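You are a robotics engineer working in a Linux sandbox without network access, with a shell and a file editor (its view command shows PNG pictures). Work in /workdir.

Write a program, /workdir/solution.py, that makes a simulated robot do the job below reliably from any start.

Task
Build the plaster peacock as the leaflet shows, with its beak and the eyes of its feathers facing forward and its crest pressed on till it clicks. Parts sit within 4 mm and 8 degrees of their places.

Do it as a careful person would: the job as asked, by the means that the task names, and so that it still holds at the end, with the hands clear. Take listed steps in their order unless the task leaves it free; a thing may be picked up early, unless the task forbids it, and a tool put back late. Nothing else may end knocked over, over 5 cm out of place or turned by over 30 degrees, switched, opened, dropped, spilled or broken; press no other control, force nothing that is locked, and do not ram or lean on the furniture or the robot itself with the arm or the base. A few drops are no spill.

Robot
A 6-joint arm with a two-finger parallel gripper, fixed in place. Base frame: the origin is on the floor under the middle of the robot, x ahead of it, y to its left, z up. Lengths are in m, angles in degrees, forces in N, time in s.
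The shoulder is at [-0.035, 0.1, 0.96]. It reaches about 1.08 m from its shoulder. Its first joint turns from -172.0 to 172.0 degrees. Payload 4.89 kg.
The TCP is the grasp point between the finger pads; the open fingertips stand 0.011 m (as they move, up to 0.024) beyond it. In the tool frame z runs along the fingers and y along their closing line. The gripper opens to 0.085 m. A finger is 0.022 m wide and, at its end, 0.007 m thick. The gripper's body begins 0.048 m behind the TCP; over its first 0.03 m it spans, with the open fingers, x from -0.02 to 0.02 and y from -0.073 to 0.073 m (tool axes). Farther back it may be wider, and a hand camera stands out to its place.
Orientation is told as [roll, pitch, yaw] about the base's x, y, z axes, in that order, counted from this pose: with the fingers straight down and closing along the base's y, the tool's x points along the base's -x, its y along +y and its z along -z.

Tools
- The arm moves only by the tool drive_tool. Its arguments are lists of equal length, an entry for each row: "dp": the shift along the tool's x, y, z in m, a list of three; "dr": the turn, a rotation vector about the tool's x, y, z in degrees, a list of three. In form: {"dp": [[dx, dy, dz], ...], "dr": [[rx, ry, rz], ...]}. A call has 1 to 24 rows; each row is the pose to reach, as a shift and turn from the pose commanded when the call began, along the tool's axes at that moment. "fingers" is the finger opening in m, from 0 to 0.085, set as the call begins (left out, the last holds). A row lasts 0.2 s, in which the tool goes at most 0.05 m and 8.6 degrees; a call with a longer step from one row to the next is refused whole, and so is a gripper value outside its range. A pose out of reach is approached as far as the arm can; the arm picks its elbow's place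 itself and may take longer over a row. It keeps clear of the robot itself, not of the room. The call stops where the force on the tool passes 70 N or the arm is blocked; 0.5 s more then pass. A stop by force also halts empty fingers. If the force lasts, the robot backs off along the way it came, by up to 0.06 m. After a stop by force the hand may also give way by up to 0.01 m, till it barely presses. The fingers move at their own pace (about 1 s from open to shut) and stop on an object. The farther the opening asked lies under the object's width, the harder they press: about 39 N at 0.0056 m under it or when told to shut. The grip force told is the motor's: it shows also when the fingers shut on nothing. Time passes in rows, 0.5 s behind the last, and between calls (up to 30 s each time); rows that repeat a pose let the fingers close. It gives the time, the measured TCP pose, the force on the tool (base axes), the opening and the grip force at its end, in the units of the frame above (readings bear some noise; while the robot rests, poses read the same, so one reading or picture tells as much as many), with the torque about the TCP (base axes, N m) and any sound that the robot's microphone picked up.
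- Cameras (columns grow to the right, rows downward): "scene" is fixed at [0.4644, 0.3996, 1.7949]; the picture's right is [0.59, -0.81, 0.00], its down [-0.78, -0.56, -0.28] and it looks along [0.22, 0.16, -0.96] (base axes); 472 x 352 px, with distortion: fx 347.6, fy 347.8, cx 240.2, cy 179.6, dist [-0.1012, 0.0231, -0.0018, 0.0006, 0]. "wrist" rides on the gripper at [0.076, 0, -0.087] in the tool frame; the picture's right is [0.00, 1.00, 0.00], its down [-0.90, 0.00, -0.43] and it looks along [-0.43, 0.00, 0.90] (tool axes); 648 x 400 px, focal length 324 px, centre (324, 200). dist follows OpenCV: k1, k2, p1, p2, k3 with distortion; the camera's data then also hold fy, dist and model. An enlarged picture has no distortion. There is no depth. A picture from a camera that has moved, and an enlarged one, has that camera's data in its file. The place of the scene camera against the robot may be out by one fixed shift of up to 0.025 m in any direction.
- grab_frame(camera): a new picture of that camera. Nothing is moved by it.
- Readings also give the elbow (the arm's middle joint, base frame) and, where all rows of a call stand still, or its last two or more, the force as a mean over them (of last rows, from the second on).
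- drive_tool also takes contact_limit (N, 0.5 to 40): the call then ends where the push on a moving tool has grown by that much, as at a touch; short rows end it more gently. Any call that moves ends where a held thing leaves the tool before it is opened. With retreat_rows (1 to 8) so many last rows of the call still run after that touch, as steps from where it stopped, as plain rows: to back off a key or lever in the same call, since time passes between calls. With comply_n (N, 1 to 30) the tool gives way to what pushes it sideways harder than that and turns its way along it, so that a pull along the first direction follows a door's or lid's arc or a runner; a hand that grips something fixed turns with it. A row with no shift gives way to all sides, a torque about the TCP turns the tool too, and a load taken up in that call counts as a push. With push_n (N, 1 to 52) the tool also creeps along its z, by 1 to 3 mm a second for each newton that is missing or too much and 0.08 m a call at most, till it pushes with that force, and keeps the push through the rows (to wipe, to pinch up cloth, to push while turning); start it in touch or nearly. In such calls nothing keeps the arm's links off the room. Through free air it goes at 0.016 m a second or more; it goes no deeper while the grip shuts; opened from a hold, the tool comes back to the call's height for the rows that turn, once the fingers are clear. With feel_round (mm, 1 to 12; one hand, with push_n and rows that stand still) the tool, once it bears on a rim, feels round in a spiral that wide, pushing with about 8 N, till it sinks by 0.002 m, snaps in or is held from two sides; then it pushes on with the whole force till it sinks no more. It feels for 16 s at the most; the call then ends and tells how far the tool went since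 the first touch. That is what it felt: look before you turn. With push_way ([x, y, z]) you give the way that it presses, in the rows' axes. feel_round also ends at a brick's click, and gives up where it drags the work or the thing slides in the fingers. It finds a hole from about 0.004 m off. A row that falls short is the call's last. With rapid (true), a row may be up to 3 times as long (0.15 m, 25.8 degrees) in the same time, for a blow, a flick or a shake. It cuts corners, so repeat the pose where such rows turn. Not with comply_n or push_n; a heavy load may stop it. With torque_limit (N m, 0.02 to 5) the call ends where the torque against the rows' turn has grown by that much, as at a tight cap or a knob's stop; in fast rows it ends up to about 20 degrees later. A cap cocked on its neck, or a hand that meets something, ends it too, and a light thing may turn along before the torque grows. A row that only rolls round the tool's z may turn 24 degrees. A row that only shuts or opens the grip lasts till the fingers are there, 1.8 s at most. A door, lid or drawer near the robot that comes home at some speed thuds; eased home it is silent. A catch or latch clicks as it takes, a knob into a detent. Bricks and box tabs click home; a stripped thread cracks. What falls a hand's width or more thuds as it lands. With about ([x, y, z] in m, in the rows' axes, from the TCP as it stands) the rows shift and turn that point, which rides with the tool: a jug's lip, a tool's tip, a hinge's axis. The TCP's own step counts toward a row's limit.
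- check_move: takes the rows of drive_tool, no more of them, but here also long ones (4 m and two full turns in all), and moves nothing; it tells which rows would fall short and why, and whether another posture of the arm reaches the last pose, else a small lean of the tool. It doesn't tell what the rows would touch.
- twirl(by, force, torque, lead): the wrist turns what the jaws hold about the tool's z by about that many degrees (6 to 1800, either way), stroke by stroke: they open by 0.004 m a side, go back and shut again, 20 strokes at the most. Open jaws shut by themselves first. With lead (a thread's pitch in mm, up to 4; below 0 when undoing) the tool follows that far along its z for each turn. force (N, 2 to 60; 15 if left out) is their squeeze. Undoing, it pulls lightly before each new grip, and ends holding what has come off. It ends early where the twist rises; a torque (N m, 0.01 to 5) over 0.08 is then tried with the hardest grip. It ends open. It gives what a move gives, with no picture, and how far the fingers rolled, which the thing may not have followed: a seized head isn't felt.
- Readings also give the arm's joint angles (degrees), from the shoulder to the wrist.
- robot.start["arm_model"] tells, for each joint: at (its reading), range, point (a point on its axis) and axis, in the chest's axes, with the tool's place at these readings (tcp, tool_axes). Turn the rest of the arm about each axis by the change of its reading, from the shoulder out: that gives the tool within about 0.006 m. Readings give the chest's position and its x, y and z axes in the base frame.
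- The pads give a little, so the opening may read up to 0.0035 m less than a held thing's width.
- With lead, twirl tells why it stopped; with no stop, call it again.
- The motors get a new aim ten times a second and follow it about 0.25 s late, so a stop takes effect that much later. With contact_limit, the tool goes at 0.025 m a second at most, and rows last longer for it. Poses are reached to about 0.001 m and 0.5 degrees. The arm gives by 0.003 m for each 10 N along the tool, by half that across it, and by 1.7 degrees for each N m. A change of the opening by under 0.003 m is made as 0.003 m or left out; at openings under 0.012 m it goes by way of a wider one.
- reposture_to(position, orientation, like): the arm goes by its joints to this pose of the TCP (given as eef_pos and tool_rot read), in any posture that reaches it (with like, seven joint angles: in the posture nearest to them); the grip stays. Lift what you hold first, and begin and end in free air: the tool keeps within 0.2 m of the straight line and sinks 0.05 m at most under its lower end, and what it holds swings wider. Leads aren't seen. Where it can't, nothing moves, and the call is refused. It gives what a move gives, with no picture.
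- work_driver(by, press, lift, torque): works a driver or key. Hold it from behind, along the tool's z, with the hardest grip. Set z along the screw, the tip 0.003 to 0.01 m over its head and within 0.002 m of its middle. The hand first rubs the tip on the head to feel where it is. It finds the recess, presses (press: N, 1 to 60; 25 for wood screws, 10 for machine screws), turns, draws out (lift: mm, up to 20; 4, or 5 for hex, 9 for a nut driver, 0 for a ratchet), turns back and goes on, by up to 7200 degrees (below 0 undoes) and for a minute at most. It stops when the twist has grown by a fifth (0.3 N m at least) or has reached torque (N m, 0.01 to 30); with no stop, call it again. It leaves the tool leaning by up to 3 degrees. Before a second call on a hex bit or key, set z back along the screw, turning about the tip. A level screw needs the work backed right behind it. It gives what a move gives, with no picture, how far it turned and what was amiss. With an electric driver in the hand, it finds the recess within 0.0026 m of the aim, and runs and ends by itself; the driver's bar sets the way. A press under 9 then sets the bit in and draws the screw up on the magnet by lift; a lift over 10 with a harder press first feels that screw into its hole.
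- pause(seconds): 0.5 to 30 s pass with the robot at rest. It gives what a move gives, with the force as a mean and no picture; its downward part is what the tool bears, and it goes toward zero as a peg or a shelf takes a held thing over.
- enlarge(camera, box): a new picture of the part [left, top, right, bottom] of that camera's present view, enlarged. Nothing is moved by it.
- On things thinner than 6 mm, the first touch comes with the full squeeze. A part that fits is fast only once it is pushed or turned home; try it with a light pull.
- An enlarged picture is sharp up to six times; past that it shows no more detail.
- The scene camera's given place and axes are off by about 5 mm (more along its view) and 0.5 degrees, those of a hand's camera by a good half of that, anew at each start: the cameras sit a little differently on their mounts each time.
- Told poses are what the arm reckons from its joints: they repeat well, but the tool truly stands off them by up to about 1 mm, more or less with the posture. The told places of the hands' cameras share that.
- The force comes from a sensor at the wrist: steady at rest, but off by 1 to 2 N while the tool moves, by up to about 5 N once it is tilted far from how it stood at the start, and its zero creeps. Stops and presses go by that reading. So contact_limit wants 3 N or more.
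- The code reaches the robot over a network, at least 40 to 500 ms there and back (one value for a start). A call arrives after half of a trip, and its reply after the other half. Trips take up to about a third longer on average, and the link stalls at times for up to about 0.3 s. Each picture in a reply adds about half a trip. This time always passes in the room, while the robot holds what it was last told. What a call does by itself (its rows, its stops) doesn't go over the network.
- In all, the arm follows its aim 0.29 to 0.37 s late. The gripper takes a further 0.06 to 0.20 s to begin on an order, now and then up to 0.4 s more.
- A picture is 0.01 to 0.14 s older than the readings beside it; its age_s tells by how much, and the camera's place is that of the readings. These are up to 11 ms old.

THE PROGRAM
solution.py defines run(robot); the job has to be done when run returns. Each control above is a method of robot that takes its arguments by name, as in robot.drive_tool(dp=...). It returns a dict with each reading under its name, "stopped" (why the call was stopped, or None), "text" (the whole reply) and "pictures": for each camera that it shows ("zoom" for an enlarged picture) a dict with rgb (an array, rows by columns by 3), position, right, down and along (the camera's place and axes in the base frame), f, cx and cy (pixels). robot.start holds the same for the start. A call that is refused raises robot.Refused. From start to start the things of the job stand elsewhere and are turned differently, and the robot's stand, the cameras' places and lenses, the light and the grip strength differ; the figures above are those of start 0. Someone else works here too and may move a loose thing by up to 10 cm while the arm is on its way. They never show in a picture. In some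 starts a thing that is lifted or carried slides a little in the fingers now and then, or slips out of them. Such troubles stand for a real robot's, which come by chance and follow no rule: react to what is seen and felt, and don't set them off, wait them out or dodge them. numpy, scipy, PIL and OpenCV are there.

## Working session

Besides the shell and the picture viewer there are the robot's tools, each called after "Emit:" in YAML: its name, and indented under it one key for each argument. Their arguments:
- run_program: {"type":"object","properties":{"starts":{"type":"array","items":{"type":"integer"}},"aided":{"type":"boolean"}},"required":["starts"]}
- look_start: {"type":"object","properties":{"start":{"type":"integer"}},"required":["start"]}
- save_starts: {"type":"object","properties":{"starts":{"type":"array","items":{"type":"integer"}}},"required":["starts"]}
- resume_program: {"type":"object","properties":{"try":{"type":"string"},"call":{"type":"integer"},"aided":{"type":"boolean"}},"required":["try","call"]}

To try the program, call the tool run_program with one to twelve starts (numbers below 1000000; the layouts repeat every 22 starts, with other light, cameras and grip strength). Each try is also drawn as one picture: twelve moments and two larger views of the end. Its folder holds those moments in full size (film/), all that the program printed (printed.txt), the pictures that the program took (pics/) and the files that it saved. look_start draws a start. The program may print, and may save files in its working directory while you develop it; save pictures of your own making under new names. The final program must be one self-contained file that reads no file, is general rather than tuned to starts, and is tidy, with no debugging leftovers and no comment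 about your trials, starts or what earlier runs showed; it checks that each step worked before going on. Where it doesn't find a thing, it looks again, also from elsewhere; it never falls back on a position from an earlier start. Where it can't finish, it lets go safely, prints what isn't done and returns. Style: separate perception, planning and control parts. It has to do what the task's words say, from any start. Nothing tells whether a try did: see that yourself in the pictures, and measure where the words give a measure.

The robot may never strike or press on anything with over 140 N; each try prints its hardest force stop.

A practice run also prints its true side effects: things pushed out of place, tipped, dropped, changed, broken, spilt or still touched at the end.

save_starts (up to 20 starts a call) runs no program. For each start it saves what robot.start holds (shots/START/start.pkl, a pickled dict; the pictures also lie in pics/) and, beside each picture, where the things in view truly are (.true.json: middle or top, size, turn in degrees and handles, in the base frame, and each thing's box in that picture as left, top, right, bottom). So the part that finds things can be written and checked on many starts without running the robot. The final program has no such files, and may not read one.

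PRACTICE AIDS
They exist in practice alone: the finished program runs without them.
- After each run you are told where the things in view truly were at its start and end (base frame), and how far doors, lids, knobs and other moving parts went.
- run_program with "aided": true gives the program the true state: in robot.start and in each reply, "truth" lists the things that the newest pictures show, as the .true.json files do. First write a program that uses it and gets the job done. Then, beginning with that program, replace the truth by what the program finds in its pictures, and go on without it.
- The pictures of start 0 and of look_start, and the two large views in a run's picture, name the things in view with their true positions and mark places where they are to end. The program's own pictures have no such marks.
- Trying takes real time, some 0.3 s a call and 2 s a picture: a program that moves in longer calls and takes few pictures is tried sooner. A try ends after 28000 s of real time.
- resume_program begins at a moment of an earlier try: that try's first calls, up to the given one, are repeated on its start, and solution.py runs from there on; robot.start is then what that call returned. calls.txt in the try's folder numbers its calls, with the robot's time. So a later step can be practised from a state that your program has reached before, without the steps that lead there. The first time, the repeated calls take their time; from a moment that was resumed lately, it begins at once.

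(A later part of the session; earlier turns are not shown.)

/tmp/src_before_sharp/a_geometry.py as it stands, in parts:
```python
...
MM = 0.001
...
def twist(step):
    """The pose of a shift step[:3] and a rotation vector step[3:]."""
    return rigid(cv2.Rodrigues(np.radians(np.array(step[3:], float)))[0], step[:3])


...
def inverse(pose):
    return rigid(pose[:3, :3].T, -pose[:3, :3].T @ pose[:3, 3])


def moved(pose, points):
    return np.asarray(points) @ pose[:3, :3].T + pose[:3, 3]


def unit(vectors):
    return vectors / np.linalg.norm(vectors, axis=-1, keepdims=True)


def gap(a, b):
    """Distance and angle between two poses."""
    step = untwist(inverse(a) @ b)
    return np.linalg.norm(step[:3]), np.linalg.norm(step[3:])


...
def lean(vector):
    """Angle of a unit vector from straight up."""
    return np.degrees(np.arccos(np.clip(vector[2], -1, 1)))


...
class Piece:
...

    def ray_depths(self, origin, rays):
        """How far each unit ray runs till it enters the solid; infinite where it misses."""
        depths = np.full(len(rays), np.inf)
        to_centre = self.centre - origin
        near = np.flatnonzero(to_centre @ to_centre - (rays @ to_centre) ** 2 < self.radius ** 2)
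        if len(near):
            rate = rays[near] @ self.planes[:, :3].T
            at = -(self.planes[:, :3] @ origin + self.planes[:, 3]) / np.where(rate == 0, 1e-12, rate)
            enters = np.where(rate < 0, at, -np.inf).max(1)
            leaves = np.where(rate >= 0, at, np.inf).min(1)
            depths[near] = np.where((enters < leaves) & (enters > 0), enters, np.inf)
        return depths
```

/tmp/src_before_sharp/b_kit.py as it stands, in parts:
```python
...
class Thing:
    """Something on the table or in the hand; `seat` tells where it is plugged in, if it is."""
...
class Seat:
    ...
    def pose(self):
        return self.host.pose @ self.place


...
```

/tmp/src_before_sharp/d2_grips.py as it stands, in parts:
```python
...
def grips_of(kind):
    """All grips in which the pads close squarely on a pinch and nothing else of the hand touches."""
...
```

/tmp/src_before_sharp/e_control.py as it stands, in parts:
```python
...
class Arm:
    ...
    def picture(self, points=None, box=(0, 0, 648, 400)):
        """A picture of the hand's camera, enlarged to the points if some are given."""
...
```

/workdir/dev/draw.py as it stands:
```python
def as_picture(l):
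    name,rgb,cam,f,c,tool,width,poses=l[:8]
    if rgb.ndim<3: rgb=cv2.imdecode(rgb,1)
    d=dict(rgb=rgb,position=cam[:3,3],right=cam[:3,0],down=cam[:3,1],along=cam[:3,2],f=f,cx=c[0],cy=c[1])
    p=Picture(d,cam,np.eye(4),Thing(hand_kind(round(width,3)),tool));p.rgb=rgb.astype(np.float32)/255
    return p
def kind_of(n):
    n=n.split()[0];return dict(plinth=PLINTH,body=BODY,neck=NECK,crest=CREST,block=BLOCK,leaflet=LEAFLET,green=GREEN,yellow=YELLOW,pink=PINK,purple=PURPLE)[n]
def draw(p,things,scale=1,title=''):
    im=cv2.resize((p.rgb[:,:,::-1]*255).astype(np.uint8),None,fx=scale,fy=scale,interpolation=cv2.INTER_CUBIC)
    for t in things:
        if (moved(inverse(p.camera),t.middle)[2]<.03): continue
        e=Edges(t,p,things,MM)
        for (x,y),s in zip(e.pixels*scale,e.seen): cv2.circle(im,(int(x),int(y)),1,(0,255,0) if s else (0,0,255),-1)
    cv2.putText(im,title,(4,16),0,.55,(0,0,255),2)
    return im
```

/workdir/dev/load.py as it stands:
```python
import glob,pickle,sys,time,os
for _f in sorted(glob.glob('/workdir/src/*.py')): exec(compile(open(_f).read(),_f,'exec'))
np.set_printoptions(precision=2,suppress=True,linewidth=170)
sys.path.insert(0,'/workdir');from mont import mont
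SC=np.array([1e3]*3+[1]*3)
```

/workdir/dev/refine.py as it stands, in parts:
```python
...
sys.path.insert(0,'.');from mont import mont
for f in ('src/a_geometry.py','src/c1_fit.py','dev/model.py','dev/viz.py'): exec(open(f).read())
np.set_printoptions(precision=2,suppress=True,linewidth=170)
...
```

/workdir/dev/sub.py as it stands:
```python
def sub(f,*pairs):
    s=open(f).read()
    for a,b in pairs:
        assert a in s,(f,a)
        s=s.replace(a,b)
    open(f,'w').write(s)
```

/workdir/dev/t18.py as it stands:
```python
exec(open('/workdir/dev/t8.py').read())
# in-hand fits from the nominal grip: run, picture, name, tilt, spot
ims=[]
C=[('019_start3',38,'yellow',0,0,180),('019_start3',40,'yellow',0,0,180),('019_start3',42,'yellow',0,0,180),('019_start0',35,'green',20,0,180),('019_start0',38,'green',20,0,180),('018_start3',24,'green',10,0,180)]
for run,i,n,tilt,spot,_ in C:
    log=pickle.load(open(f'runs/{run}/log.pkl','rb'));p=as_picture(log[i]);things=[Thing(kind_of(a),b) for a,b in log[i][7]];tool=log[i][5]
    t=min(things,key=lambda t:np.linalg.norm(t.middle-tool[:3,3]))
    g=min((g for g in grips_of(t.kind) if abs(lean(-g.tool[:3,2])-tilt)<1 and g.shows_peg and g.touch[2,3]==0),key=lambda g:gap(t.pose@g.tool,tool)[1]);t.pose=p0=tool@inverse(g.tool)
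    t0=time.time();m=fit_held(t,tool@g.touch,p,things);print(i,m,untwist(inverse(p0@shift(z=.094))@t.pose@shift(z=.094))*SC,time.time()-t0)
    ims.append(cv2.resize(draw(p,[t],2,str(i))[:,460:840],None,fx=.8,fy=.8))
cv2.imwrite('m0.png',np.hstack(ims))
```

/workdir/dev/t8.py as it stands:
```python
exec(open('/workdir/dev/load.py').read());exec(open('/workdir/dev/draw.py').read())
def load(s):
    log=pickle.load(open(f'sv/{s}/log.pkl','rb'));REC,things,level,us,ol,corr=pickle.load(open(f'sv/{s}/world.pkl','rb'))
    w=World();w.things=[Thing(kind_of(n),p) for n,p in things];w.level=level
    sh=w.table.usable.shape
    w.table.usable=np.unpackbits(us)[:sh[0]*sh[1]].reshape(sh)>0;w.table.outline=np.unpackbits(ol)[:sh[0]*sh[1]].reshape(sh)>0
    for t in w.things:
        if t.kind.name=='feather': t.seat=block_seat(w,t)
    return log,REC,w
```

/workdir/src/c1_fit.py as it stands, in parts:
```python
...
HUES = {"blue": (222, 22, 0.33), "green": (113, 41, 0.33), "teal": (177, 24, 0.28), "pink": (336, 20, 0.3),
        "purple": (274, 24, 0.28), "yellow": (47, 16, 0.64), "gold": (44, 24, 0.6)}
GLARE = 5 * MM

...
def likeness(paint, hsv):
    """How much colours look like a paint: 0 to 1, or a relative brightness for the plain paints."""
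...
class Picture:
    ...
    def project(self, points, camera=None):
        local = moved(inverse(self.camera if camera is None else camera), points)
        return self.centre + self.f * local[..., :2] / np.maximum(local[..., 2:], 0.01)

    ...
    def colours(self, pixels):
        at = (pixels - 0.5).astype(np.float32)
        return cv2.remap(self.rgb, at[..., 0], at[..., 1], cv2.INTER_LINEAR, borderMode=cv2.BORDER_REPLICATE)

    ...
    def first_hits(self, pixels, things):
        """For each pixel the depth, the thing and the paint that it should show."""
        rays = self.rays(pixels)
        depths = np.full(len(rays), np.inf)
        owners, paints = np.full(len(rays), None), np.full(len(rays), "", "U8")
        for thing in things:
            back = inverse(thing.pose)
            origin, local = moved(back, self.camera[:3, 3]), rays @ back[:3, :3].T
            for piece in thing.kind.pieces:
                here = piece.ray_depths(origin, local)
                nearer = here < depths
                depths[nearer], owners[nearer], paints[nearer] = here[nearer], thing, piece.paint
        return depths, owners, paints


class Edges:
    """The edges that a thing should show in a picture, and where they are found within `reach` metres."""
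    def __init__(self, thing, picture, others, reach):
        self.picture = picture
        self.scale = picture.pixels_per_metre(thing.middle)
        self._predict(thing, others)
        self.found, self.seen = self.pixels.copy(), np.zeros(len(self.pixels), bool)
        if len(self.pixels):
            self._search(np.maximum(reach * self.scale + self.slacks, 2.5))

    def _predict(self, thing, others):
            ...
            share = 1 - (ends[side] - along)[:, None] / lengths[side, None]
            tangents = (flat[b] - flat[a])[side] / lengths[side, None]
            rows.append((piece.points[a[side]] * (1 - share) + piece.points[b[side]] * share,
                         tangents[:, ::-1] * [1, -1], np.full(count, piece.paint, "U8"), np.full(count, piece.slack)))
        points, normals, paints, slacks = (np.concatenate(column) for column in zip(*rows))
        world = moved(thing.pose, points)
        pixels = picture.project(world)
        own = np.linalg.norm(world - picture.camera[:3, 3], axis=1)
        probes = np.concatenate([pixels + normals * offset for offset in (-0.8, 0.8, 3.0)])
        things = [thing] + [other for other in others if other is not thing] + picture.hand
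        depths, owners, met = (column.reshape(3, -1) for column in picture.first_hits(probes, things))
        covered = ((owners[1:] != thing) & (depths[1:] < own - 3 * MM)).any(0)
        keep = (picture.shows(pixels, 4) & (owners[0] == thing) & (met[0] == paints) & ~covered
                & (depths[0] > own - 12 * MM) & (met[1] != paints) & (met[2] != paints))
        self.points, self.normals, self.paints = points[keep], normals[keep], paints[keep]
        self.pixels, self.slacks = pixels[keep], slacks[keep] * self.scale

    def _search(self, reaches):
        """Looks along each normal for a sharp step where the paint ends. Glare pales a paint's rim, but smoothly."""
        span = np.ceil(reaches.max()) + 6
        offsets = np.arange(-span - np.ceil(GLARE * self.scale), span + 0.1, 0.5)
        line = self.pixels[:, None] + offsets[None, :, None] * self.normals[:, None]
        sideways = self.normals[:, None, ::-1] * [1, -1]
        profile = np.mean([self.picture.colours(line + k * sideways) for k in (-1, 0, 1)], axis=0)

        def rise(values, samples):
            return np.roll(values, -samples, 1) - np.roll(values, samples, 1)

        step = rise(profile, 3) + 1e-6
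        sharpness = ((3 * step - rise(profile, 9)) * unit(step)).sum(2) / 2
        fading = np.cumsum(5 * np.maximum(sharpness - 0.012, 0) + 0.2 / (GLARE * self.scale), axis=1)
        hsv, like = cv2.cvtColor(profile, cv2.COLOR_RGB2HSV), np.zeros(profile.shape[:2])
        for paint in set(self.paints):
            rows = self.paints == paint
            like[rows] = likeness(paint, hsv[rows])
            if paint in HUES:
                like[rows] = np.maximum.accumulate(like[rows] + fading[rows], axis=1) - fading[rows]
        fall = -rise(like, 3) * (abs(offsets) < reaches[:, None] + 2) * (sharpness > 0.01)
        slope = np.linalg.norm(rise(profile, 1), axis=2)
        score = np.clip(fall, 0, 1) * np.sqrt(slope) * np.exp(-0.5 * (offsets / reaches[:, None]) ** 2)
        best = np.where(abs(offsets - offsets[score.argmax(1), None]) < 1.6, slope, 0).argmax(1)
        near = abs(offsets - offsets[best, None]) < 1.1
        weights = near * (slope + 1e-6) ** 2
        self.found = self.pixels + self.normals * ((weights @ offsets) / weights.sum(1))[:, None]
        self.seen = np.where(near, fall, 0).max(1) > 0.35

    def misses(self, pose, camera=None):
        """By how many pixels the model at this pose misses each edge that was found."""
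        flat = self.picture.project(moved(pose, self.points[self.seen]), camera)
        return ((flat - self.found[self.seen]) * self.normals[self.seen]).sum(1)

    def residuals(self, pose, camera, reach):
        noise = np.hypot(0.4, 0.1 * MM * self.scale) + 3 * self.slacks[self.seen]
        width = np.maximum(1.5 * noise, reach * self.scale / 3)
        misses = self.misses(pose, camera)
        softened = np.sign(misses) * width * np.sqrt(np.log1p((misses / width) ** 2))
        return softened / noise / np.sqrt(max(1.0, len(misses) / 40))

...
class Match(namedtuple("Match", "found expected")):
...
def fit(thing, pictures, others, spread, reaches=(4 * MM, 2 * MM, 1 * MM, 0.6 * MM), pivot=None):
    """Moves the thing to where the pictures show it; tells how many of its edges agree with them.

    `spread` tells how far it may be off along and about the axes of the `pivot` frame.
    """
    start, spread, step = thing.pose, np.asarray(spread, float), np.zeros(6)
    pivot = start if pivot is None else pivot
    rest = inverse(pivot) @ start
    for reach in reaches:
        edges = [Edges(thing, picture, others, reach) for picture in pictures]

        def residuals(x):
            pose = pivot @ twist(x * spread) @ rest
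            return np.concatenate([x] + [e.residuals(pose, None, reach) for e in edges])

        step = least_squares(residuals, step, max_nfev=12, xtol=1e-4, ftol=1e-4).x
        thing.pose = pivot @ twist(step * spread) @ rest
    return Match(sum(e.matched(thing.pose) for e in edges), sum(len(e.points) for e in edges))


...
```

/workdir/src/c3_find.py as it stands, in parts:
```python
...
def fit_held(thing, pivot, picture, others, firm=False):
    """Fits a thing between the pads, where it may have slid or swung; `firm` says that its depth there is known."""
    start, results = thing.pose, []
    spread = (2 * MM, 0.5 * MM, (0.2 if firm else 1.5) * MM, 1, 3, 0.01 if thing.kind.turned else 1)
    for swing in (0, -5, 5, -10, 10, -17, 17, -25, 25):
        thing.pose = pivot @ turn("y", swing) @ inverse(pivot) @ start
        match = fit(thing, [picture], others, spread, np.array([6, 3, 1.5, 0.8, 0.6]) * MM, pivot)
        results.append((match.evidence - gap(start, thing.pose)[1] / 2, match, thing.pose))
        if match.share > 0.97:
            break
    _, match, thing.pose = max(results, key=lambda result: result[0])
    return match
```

View /workdir/m0.png

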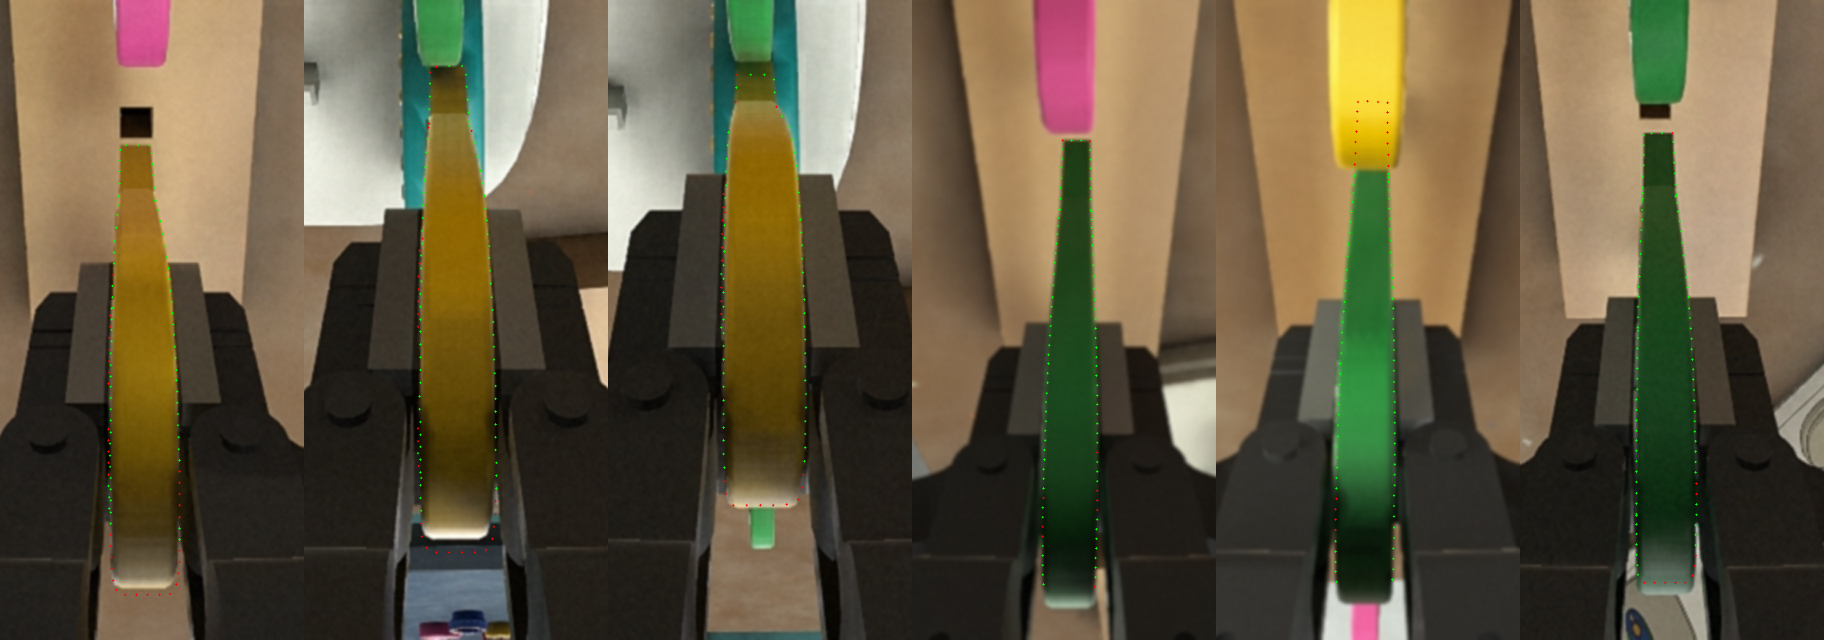

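```bash
cd /workdir; python - <<'E'
exec(open('dev/sub.py').read())
sub('src/c1_fit.py',('GLARE = 5 * MM','GLARE = 14 * MM'),
('''        for piece in thing.kind.pieces:
            if not piece.traced:
                continue
''','''        eye = moved(inverse(thing.pose), picture.camera[:3, 3])
        for piece in thing.kind.pieces:
            if not piece.traced or piece.edge_on(eye):
                continue
'''))
sub('src/a_geometry.py',('''    def ray_depths(self''','''    def edge_on(self, eye):
        """Whether it is a mere print, and seen too much from the side."""
        gaps = abs(self.planes[:, :3] @ self.centre + self.planes[:, 3])
        return gaps.min() < 0.1 * MM and abs(self.planes[gaps.argmin(), :3] @ unit(eye - self.centre)) < 0.15

    def ray_depths(self'''))
E
python dev/t18.py
```

```text
38 Match(found=np.int64(68), expected=87) [-2.8  -0.37  2.77  0.05 -2.51  0.48] 0.4266788959503174
40 Match(found=np.int64(65), expected=78) [-3.38 -0.41 -2.13  0.21 -6.11  0.2 ] 0.4080932140350342
42 Match(found=np.int64(56), expected=71) [ -4.89  -0.44  -1.6    0.22 -11.3    0.09] 0.42929601669311523
35 Match(found=np.int64(81), expected=97) [-0.08 -0.29  1.35 -0.02 -1.96 -1.12] 0.41686224937438965
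38 Match(found=np.int64(68), expected=80) [-0.51 -0.26  1.89  0.04 -1.5  -0.98] 0.40056872367858887
24 Match(found=np.int64(82), expected=99) [-0.26 -0.29  1.54  0.1   0.08 -0.46] 0.43720006942749023
```

View /workdir/m0.png

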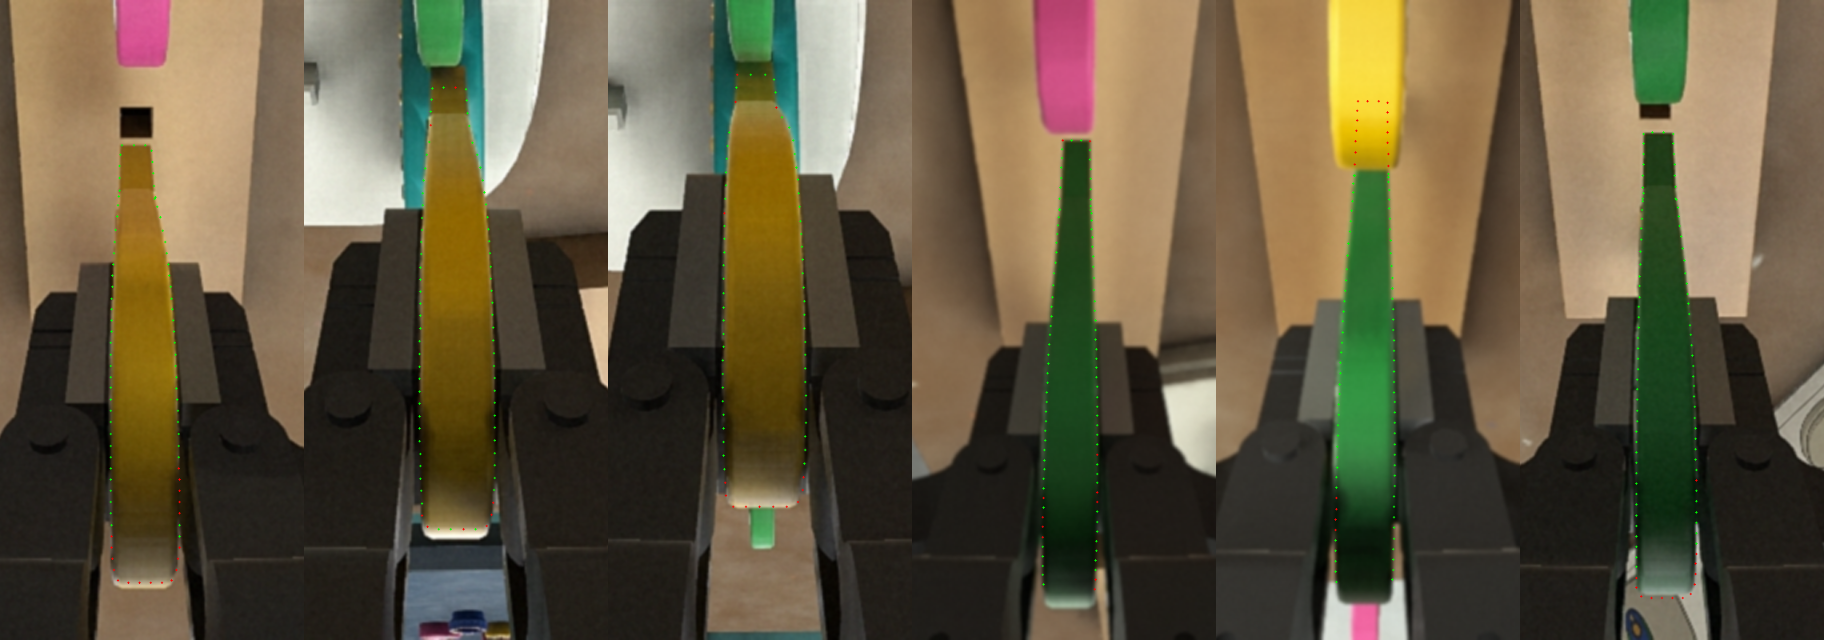

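```bash
cd /workdir; cat > /tmp/p.py <<'E'
exec(open('/workdir/dev/t8.py').read())
C=[('019_start3',38),('019_start3',40),('019_start3',42),('019_start0',35),('019_start0',38),('018_start3',24),('018_start3',27),('019_start0',31)]
W=np.full((4*230,1500,3),255,np.uint8)
for n,(run,i) in enumerate(C):
    log=pickle.load(open(f'runs/{run}/log.pkl','rb'));p=as_picture(log[i]);tool=log[i][5]
    pts=moved(tool,np.c_[np.zeros(2),np.zeros(2),[-.04,.12]]);px=p.project(pts)
    rows=np.arange(0,400,.5);cols=np.interp(rows,px[::-1,1],px[::-1,0]);prof=np.mean([p.colours(np.c_[cols+k,rows][None])[0] for k in(-1,0,1)],0)
    r=lambda s:np.roll(prof,-s,0)-np.roll(prof,s,0)
    sh=((3*r(3)-r(9))*unit(r(3)+1e-6)).sum(1)/2
    x0,y0=(n%2)*750,(n//2)*230+215
    for v,c in ((prof[:,0],(0,0,255)),(prof[:,1],(0,160,0)),(prof[:,2],(255,0,0)),(sh*2,(0,0,0))):
        cv2.polylines(W,[np.c_[x0+rows*1.85,y0-v*200].astype(np.int32)],False,c,1,cv2.LINE_AA)
    cv2.putText(W,f'{run} {i}',(x0+300,y0-195),0,.5,(0,0,0),1)
cv2.imwrite('m0.png',W)
E
python /tmp/p.py
```

```text
(no output)
```

View /workdir/m0.png

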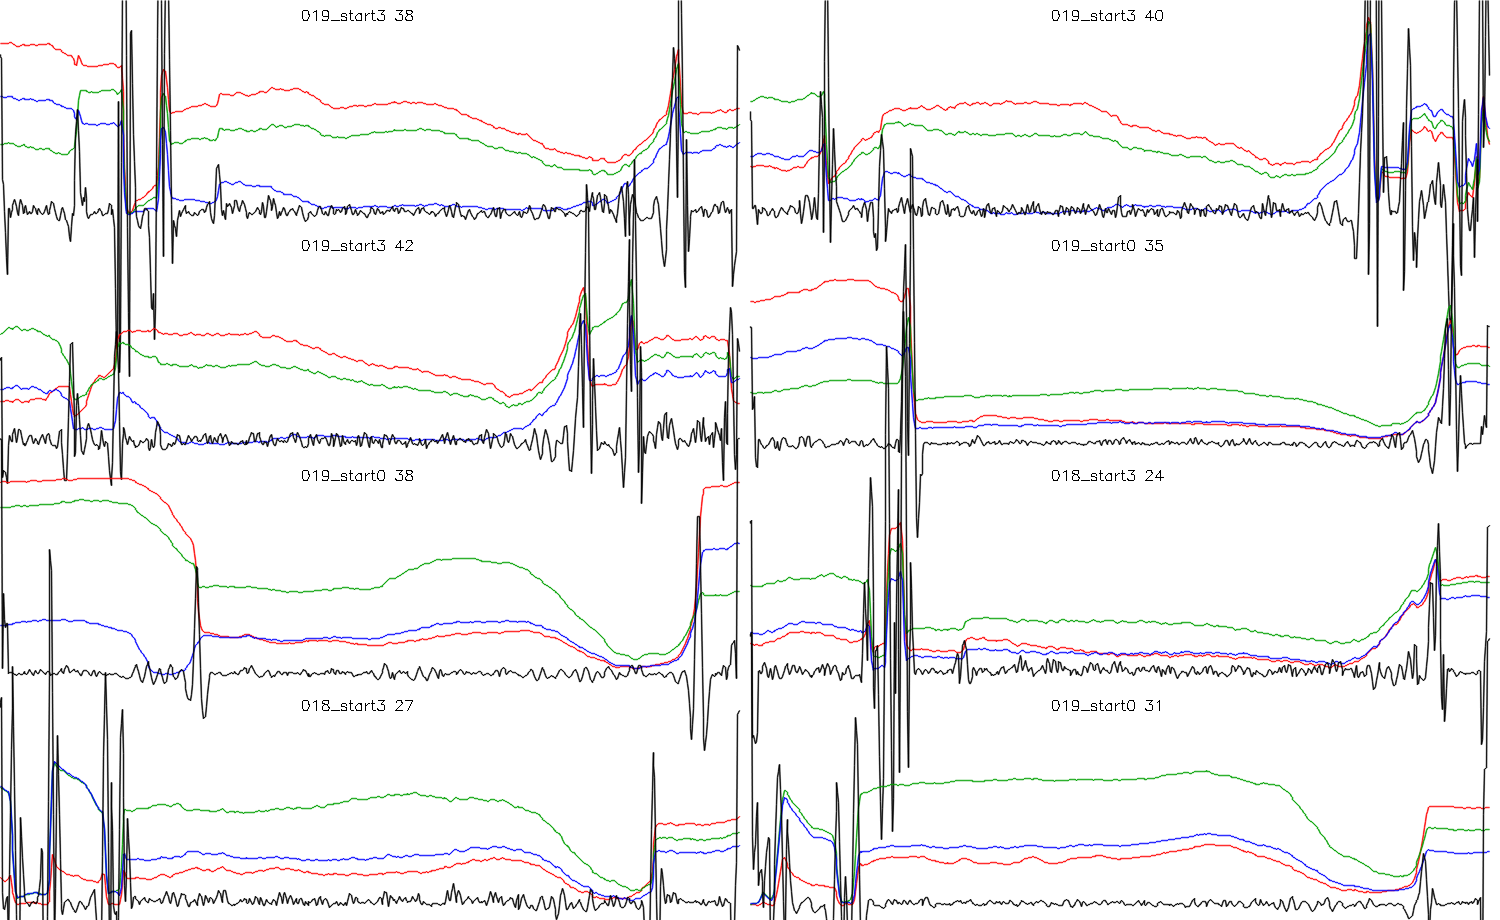

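```bash
cd /workdir; python - <<'E'
exec(open('dev/sub.py').read())
sub('src/c1_fit.py',('5 * np.maximum(sharpness - 0.012, 0)','4 * np.maximum(sharpness - 0.045, 0)'),
('''        probes = np.concatenate([pixels + normals * offset for offset in (-0.8, 0.8, 3.0)])
''','''        probes = np.concatenate([pixels + normals * offset for offset in (-0.8, 0.8, 3.0, 2.5 * MM * self.scale)])
'''),
('column.reshape(3, -1)','column.reshape(4, -1)'),
('''        covered = ((owners[1:] != thing) & (depths[1:] < own - 3 * MM)).any(0)
''','''        in_front = (owners != thing) & (depths < own - 3 * MM)
        covered = in_front[1] | in_front[2] | (in_front[3] & (met[3] != "hand"))
'''),
('''    def residuals(self, pose, camera, reach):
''','''    def residuals(self, pose, camera, reach, swell=0.0):
        """Weighted misses; by `swell` the thing looks bigger all round than its model."""
'''),
('''        misses = self.misses(pose, camera)
        softened''','''        misses = self.misses(pose, camera) + swell * self.scale
        softened'''),
('''    start, spread, step = thing.pose, np.asarray(spread, float), np.zeros(6)
''','''    start, step = thing.pose, np.zeros(7)
'''),
('''            pose = pivot @ twist(x * spread) @ rest
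            return np.concatenate([x] + [e.residuals(pose, None, reach) for e in edges])
''','''            pose = pivot @ twist(x[:6] * spread) @ rest
            return np.concatenate([x] + [e.residuals(pose, None, reach, x[6] * 0.15 * MM) for e in edges])
'''),
("thing.pose = pivot @ twist(step * spread) @ rest","thing.pose = pivot @ twist(step[:6] * spread) @ rest"))
E
python dev/t18.py
```

```text
38 Match(found=np.int64(73), expected=88) [-2.01 -0.36  1.86  0.01 -2.3   0.39] 0.46759939193725586
40 Match(found=np.int64(69), expected=80) [-2.64 -0.46 -2.89  0.18 -5.33  0.02] 0.5409893989562988
42 Match(found=np.int64(57), expected=71) [ -3.58  -0.44  -1.79   0.14 -10.26   0.1 ] 0.5189366340637207
35 Match(found=np.int64(71), expected=97) [-0.38 -0.25  1.83 -0.02 -1.87 -0.86] 0.4920225143432617
38 Match(found=np.int64(69), expected=83) [ 0.42 -0.3   1.33 -0.02 -5.03 -1.01] 0.4555065631866455
24 Match(found=np.int64(82), expected=98) [-0.64 -0.27  0.38  0.09 -0.61 -0.26] 0.4912397861480713
```

View /workdir/m0.png

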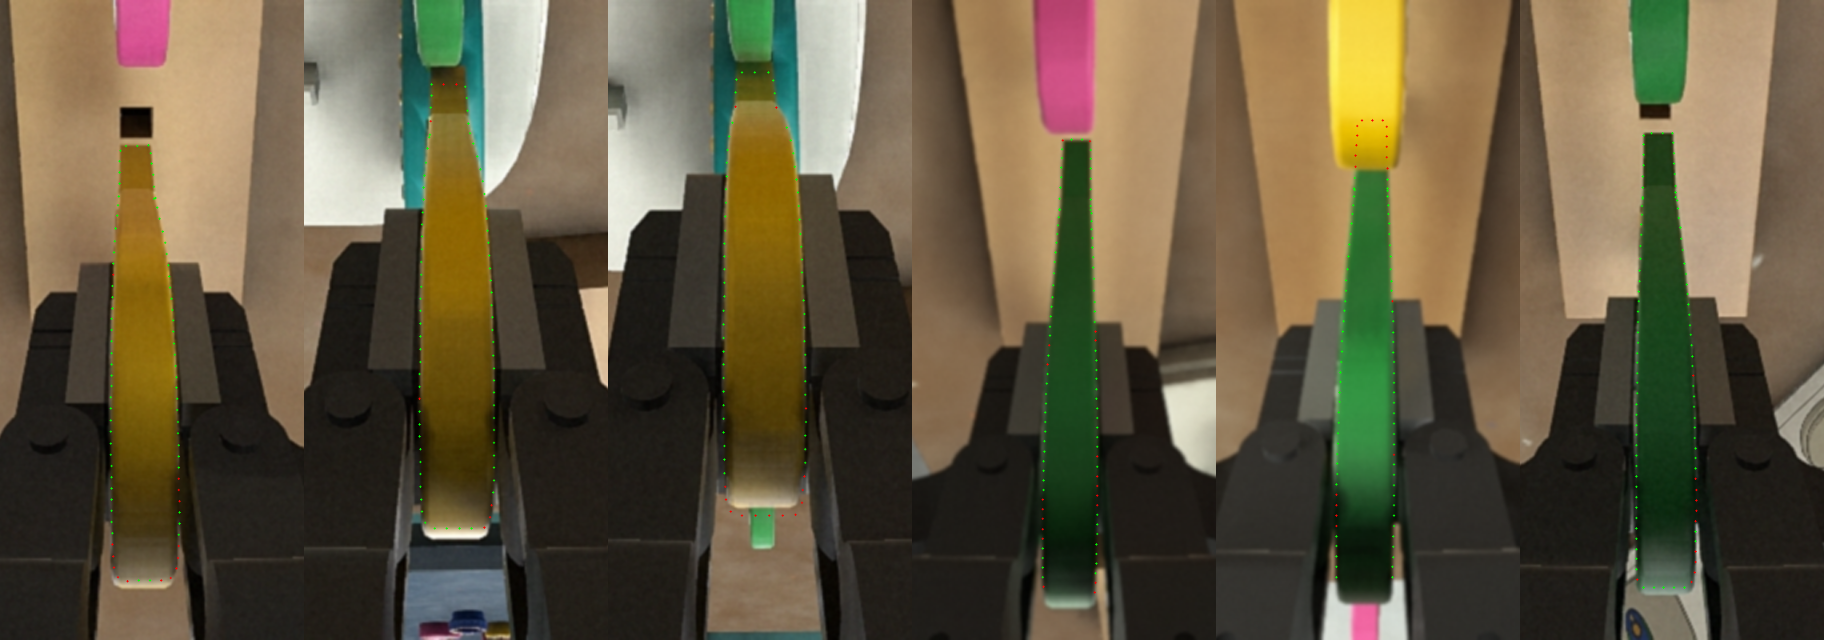

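```bash
cd /workdir; python - <<'E'
s=open('src/c1_fit.py').read()
a=s.index('        hsv, like = cv2.cvtColor(profile');b=s.index('    def misses(self')
s=s[:a]+'''        hsv, like = cv2.cvtColor(profile, cv2.COLOR_RGB2HSV), np.zeros(profile.shape[:2])
        for paint in set(self.paints):
            like[self.paints == paint] = likeness(paint, hsv[self.paints == paint])
        carried = np.maximum.accumulate(like + fading, axis=1) - fading
        carried = np.where(np.isin(self.paints, list(HUES))[:, None], carried, like)
        fall = -rise(carried, 3) * (abs(offsets) < reaches[:, None] + 2) * (sharpness > 0.02)
        slope = np.linalg.norm(rise(profile, 1), axis=2)
        score = np.clip(fall, 0, 1) * np.sqrt(slope) * np.exp(-0.5 * (offsets / reaches[:, None]) ** 2)
        rows, best = np.arange(len(score)), score.argmax(1)
        self.seen = fall[rows, best] > 0.35
        beyond, glaring = offsets - offsets[best, None], (carried - like)[rows, best - 4] > 0.4
        best = (slope * (beyond > -1.6) * (beyond < 1.6 + 5 * glaring[:, None]) * (offsets < span - 1)).argmax(1)
        weights = (abs(offsets - offsets[best, None]) < 1.1) * (slope + 1e-6) ** 2
        self.found = self.pixels + self.normals * ((weights @ offsets) / weights.sum(1))[:, None]

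'''+s[b:]
s=s.replace("span = np.ceil(reaches.max()) + 6","span = np.ceil(reaches.max()) + 9")
open('src/c1_fit.py','w').write(s)
exec(open('dev/sub.py').read())
sub('src/c3_find.py',("match.evidence - gap(start, thing.pose)[1] / 2","match.evidence - 8 * bool(swing) - abs(swing) / 4"))
E
python dev/t18.py
```

```text
38 Match(found=np.int64(66), expected=88) [-1.89 -0.31  2.8  -0.04 -2.03  0.71] 0.49816203117370605
40 Match(found=np.int64(64), expected=86) [-2.28 -0.5   0.09  0.1  -1.56 -0.07] 0.5466663837432861
42 Match(found=np.int64(58), expected=75) [-3.88 -0.44 -0.68  0.12 -7.85  0.13] 0.5452206134796143
35 Match(found=np.int64(73), expected=96) [-1.99 -0.24  1.29 -0.01 -3.1  -1.06] 0.48827028274536133
38 Match(found=np.int64(70), expected=84) [ 0.39 -0.31  1.3  -0.01 -4.24 -1.06] 0.4712333679199219
24 Match(found=np.int64(78), expected=98) [-0.31 -0.31  1.21  0.09 -0.15 -0.54] 0.42596006393432617
```

View /workdir/m0.png

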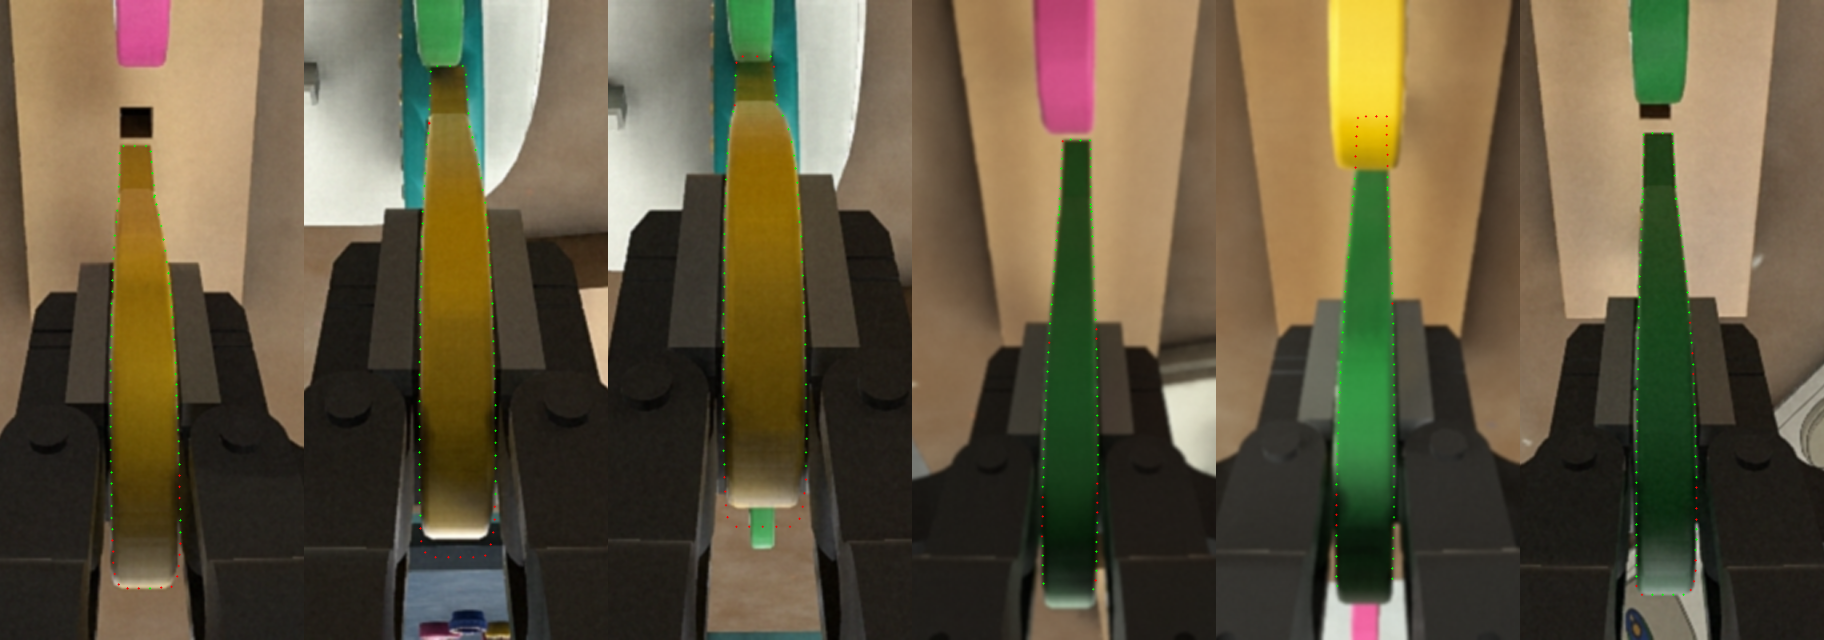

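```bash
cd /workdir; python - <<'E'
exec(open('dev/sub.py').read())
sub('src/c1_fit.py',
('''    def residuals(self, pose, camera, reach, swell=0.0):
        """Weighted misses; by `swell` the thing looks bigger all round than its model."""
''','''    def residuals(self, pose, camera, reach, swells=(0.0,)):
        """Weighted misses; by `swells`, from its foot to its top, the thing looks bigger than its model."""
        swell = np.interp(self.points[self.seen, 2], np.linspace(0, self.height, len(swells)), swells)
'''),
('''        self.picture = picture
        self.scale =''','''        self.picture, self.height = picture, thing.kind.corners[-1, 2]
        self.scale ='''),
("np.zeros(7)","np.zeros(10)"),("x[6] * 0.15 * MM","x[6:] * 0.2 * MM"))
E
python dev/t18.py
```

```text
38 Match(found=np.int64(71), expected=89) [-0.51 -0.25  1.63  0.01 -1.42  0.78] 0.5914695262908936
40 Match(found=np.int64(64), expected=85) [-1.28 -0.42 -0.5   0.09 -1.06  0.14] 0.5990023612976074
42 Match(found=np.int64(54), expected=78) [-2.12 -0.59 -0.23  0.18 -4.   -0.54] 0.6192426681518555
35 Match(found=np.int64(71), expected=98) [ 0.15 -0.28  0.87  0.   -1.87 -1.04] 0.571892261505127
38 Match(found=np.int64(66), expected=82) [-0.52 -0.26  0.27  0.02 -2.38 -0.91] 0.5461845397949219
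24 Match(found=np.int64(77), expected=99) [-0.08 -0.3   1.03  0.1   0.06 -0.42] 0.5502870082855225
```

View /workdir/m0.png

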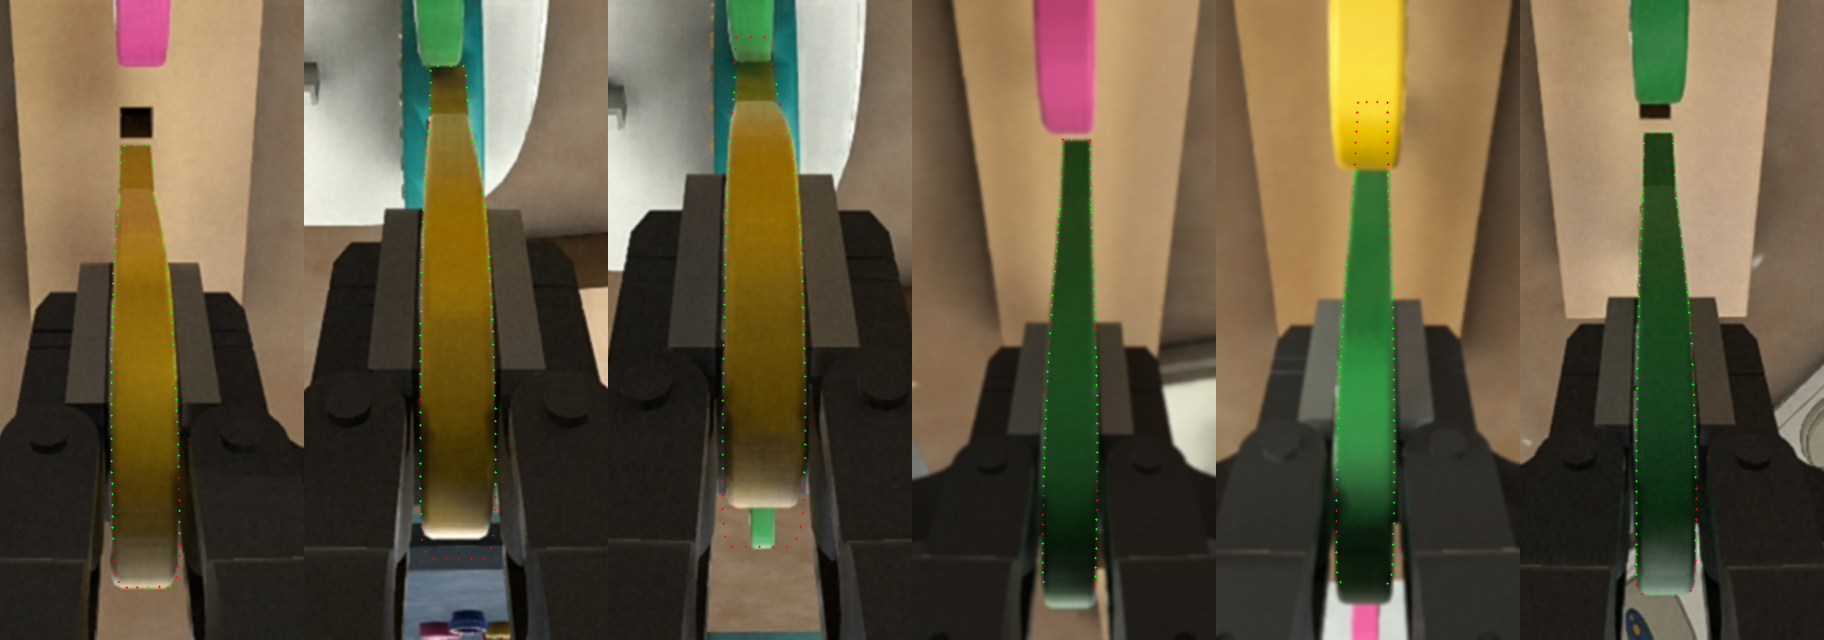

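```bash
cd /workdir; cat > /tmp/p.py <<'E'
exec(open('/workdir/dev/t8.py').read())
run,i='019_start3',40
log=pickle.load(open(f'runs/{run}/log.pkl','rb'));p=as_picture(log[i]);things=[Thing(kind_of(a),b) for a,b in log[i][7]];tool=log[i][5]
t=min(things,key=lambda t:np.linalg.norm(t.middle-tool[:3,3]))
g=min((g for g in grips_of(t.kind) if abs(lean(-g.tool[:3,2]))<1 and g.shows_peg and g.touch[2,3]==0),key=lambda g:gap(t.pose@g.tool,tool)[1]);t.pose=p0=tool@inverse(g.tool)
e=Edges(t,p,things,6*MM);k=abs(e.normals[:,1])>.6
print(e.scale,len(e.pixels));print(np.c_[e.pixels,e.found,e.seen][k])
e=Edges(t,p,[],6*MM);k=abs(e.normals[:,1])>.6
print(np.c_[e.pixels,e.found,e.seen][k])
E
python /tmp/p.py
```

```text
3638.782780637479 86
[[342.75 356.47 342.23 274.47   0.  ]
 [334.88 356.52 334.75 336.28   0.  ]
 [326.99 356.57 326.47 274.57   0.  ]
 [319.11 356.62 318.59 274.62   0.  ]
 [311.23 356.67 310.7  274.67   0.  ]
 [331.41  40.58 331.7  122.58   0.  ]]
[[342.75 356.47 342.23 274.47   0.  ]
 [334.88 356.52 334.75 336.28   0.  ]
 [326.99 356.57 326.47 274.57   0.  ]
 [319.11 356.62 318.59 274.62   0.  ]
 [311.23 356.67 310.7  274.67   0.  ]
 [315.16  40.63 315.16  41.35   1.  ]
 [323.28  40.61 323.29  41.27   1.  ]
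 [331.41  40.58 331.7  122.58   0.  ]]
```

```bash
cd /workdir; python - <<'E'
s=open('src/c1_fit.py').read()
a=s.index('    def _search(self, reaches):');b=s.index('    def misses(self')
s=s[:a]+'''    def _search(self, reaches):
        """Looks along each normal for where the paint ends. Glare pales a paint's rim, but without a sudden step."""
        span = np.ceil(reaches.max()) + 6
        offsets = np.arange(-span - np.ceil(GLARE * self.scale), span + 0.1, 0.5)
        line = self.pixels[:, None] + offsets[None, :, None] * self.normals[:, None]
        sideways = self.normals[:, None, ::-1] * [1, -1]
        profile = np.mean([self.picture.colours(line + k * sideways) for k in (-1, 0, 1)], axis=0)
        hsv, like = cv2.cvtColor(profile, cv2.COLOR_RGB2HSV), np.zeros(profile.shape[:2])
        for paint in set(self.paints):
            like[self.paints == paint] = likeness(paint, hsv[self.paints == paint])

        def rise(values, samples):
            return np.roll(values, -samples, 1) - np.roll(values, samples, 1)

        step, before = rise(profile, 2), np.roll(rise(profile, 2), 5, 1)
        sudden = np.linalg.norm(step - before, axis=2) - np.linalg.norm(before, axis=2) - 0.035
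        fading = np.cumsum(5 * np.maximum(sudden, 0), axis=1) + 0.2 * offsets / (GLARE * self.scale)
        coloured = np.isin(self.paints, list(HUES))
        like[coloured] = (np.maximum.accumulate(like + fading, axis=1) - fading)[coloured]
        fall = -rise(like, 3) * (abs(offsets) < reaches[:, None] + 2)
        slope = np.linalg.norm(rise(profile, 1), axis=2)
        score = np.clip(fall, 0, 1) * np.sqrt(slope) * np.exp(-0.5 * (offsets / reaches[:, None]) ** 2)
        self.seen = fall[np.arange(len(fall)), score.argmax(1)] > 0.35
        best = (slope * (abs(offsets - offsets[score.argmax(1), None] - 0.5) < 2.1)).argmax(1)
        weights = (abs(offsets - offsets[best, None]) < 1.1) * (slope + 1e-6) ** 2
        self.found = self.pixels + self.normals * ((weights @ offsets) / weights.sum(1))[:, None]

'''+s[b:]
open('src/c1_fit.py','w').write(s)
E
python /tmp/p.py | head -7; python dev/t18.py
```

```text
3638.782780637479 86
[[342.75 356.47 342.62 335.28   1.  ]
 [334.88 356.52 334.75 336.95   0.  ]
 [326.99 356.57 326.87 336.95   0.  ]
 [319.11 356.62 318.99 336.96   0.  ]
 [311.23 356.67 311.1  337.01   1.  ]
 [331.41  40.58 331.69 119.58   0.  ]]
38 Match(found=np.int64(67), expected=88) [-1.09 -0.27  0.94  0.02 -1.97  0.75] 0.5201156139373779
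40 Match(found=np.int64(59), expected=78) [-3.19 -0.45 -2.69  0.09 -4.33  0.19] 0.5482199192047119
42 Match(found=np.int64(55), expected=70) [ -4.86  -0.49  -1.13   0.26 -13.48  -0.01] 0.568248987197876
35 Match(found=np.int64(56), expected=98) [ 0.1  -0.22  0.91  0.02 -1.88 -0.24] 0.5456573963165283
38 Match(found=np.int64(38), expected=77) [-3.   -0.54  0.64 -0.01 -1.47 -1.41] 0.5466547012329102
24 Match(found=np.int64(76), expected=98) [-1.37 -0.13  1.51  0.05 -0.65  0.65] 0.4780435562133789
```

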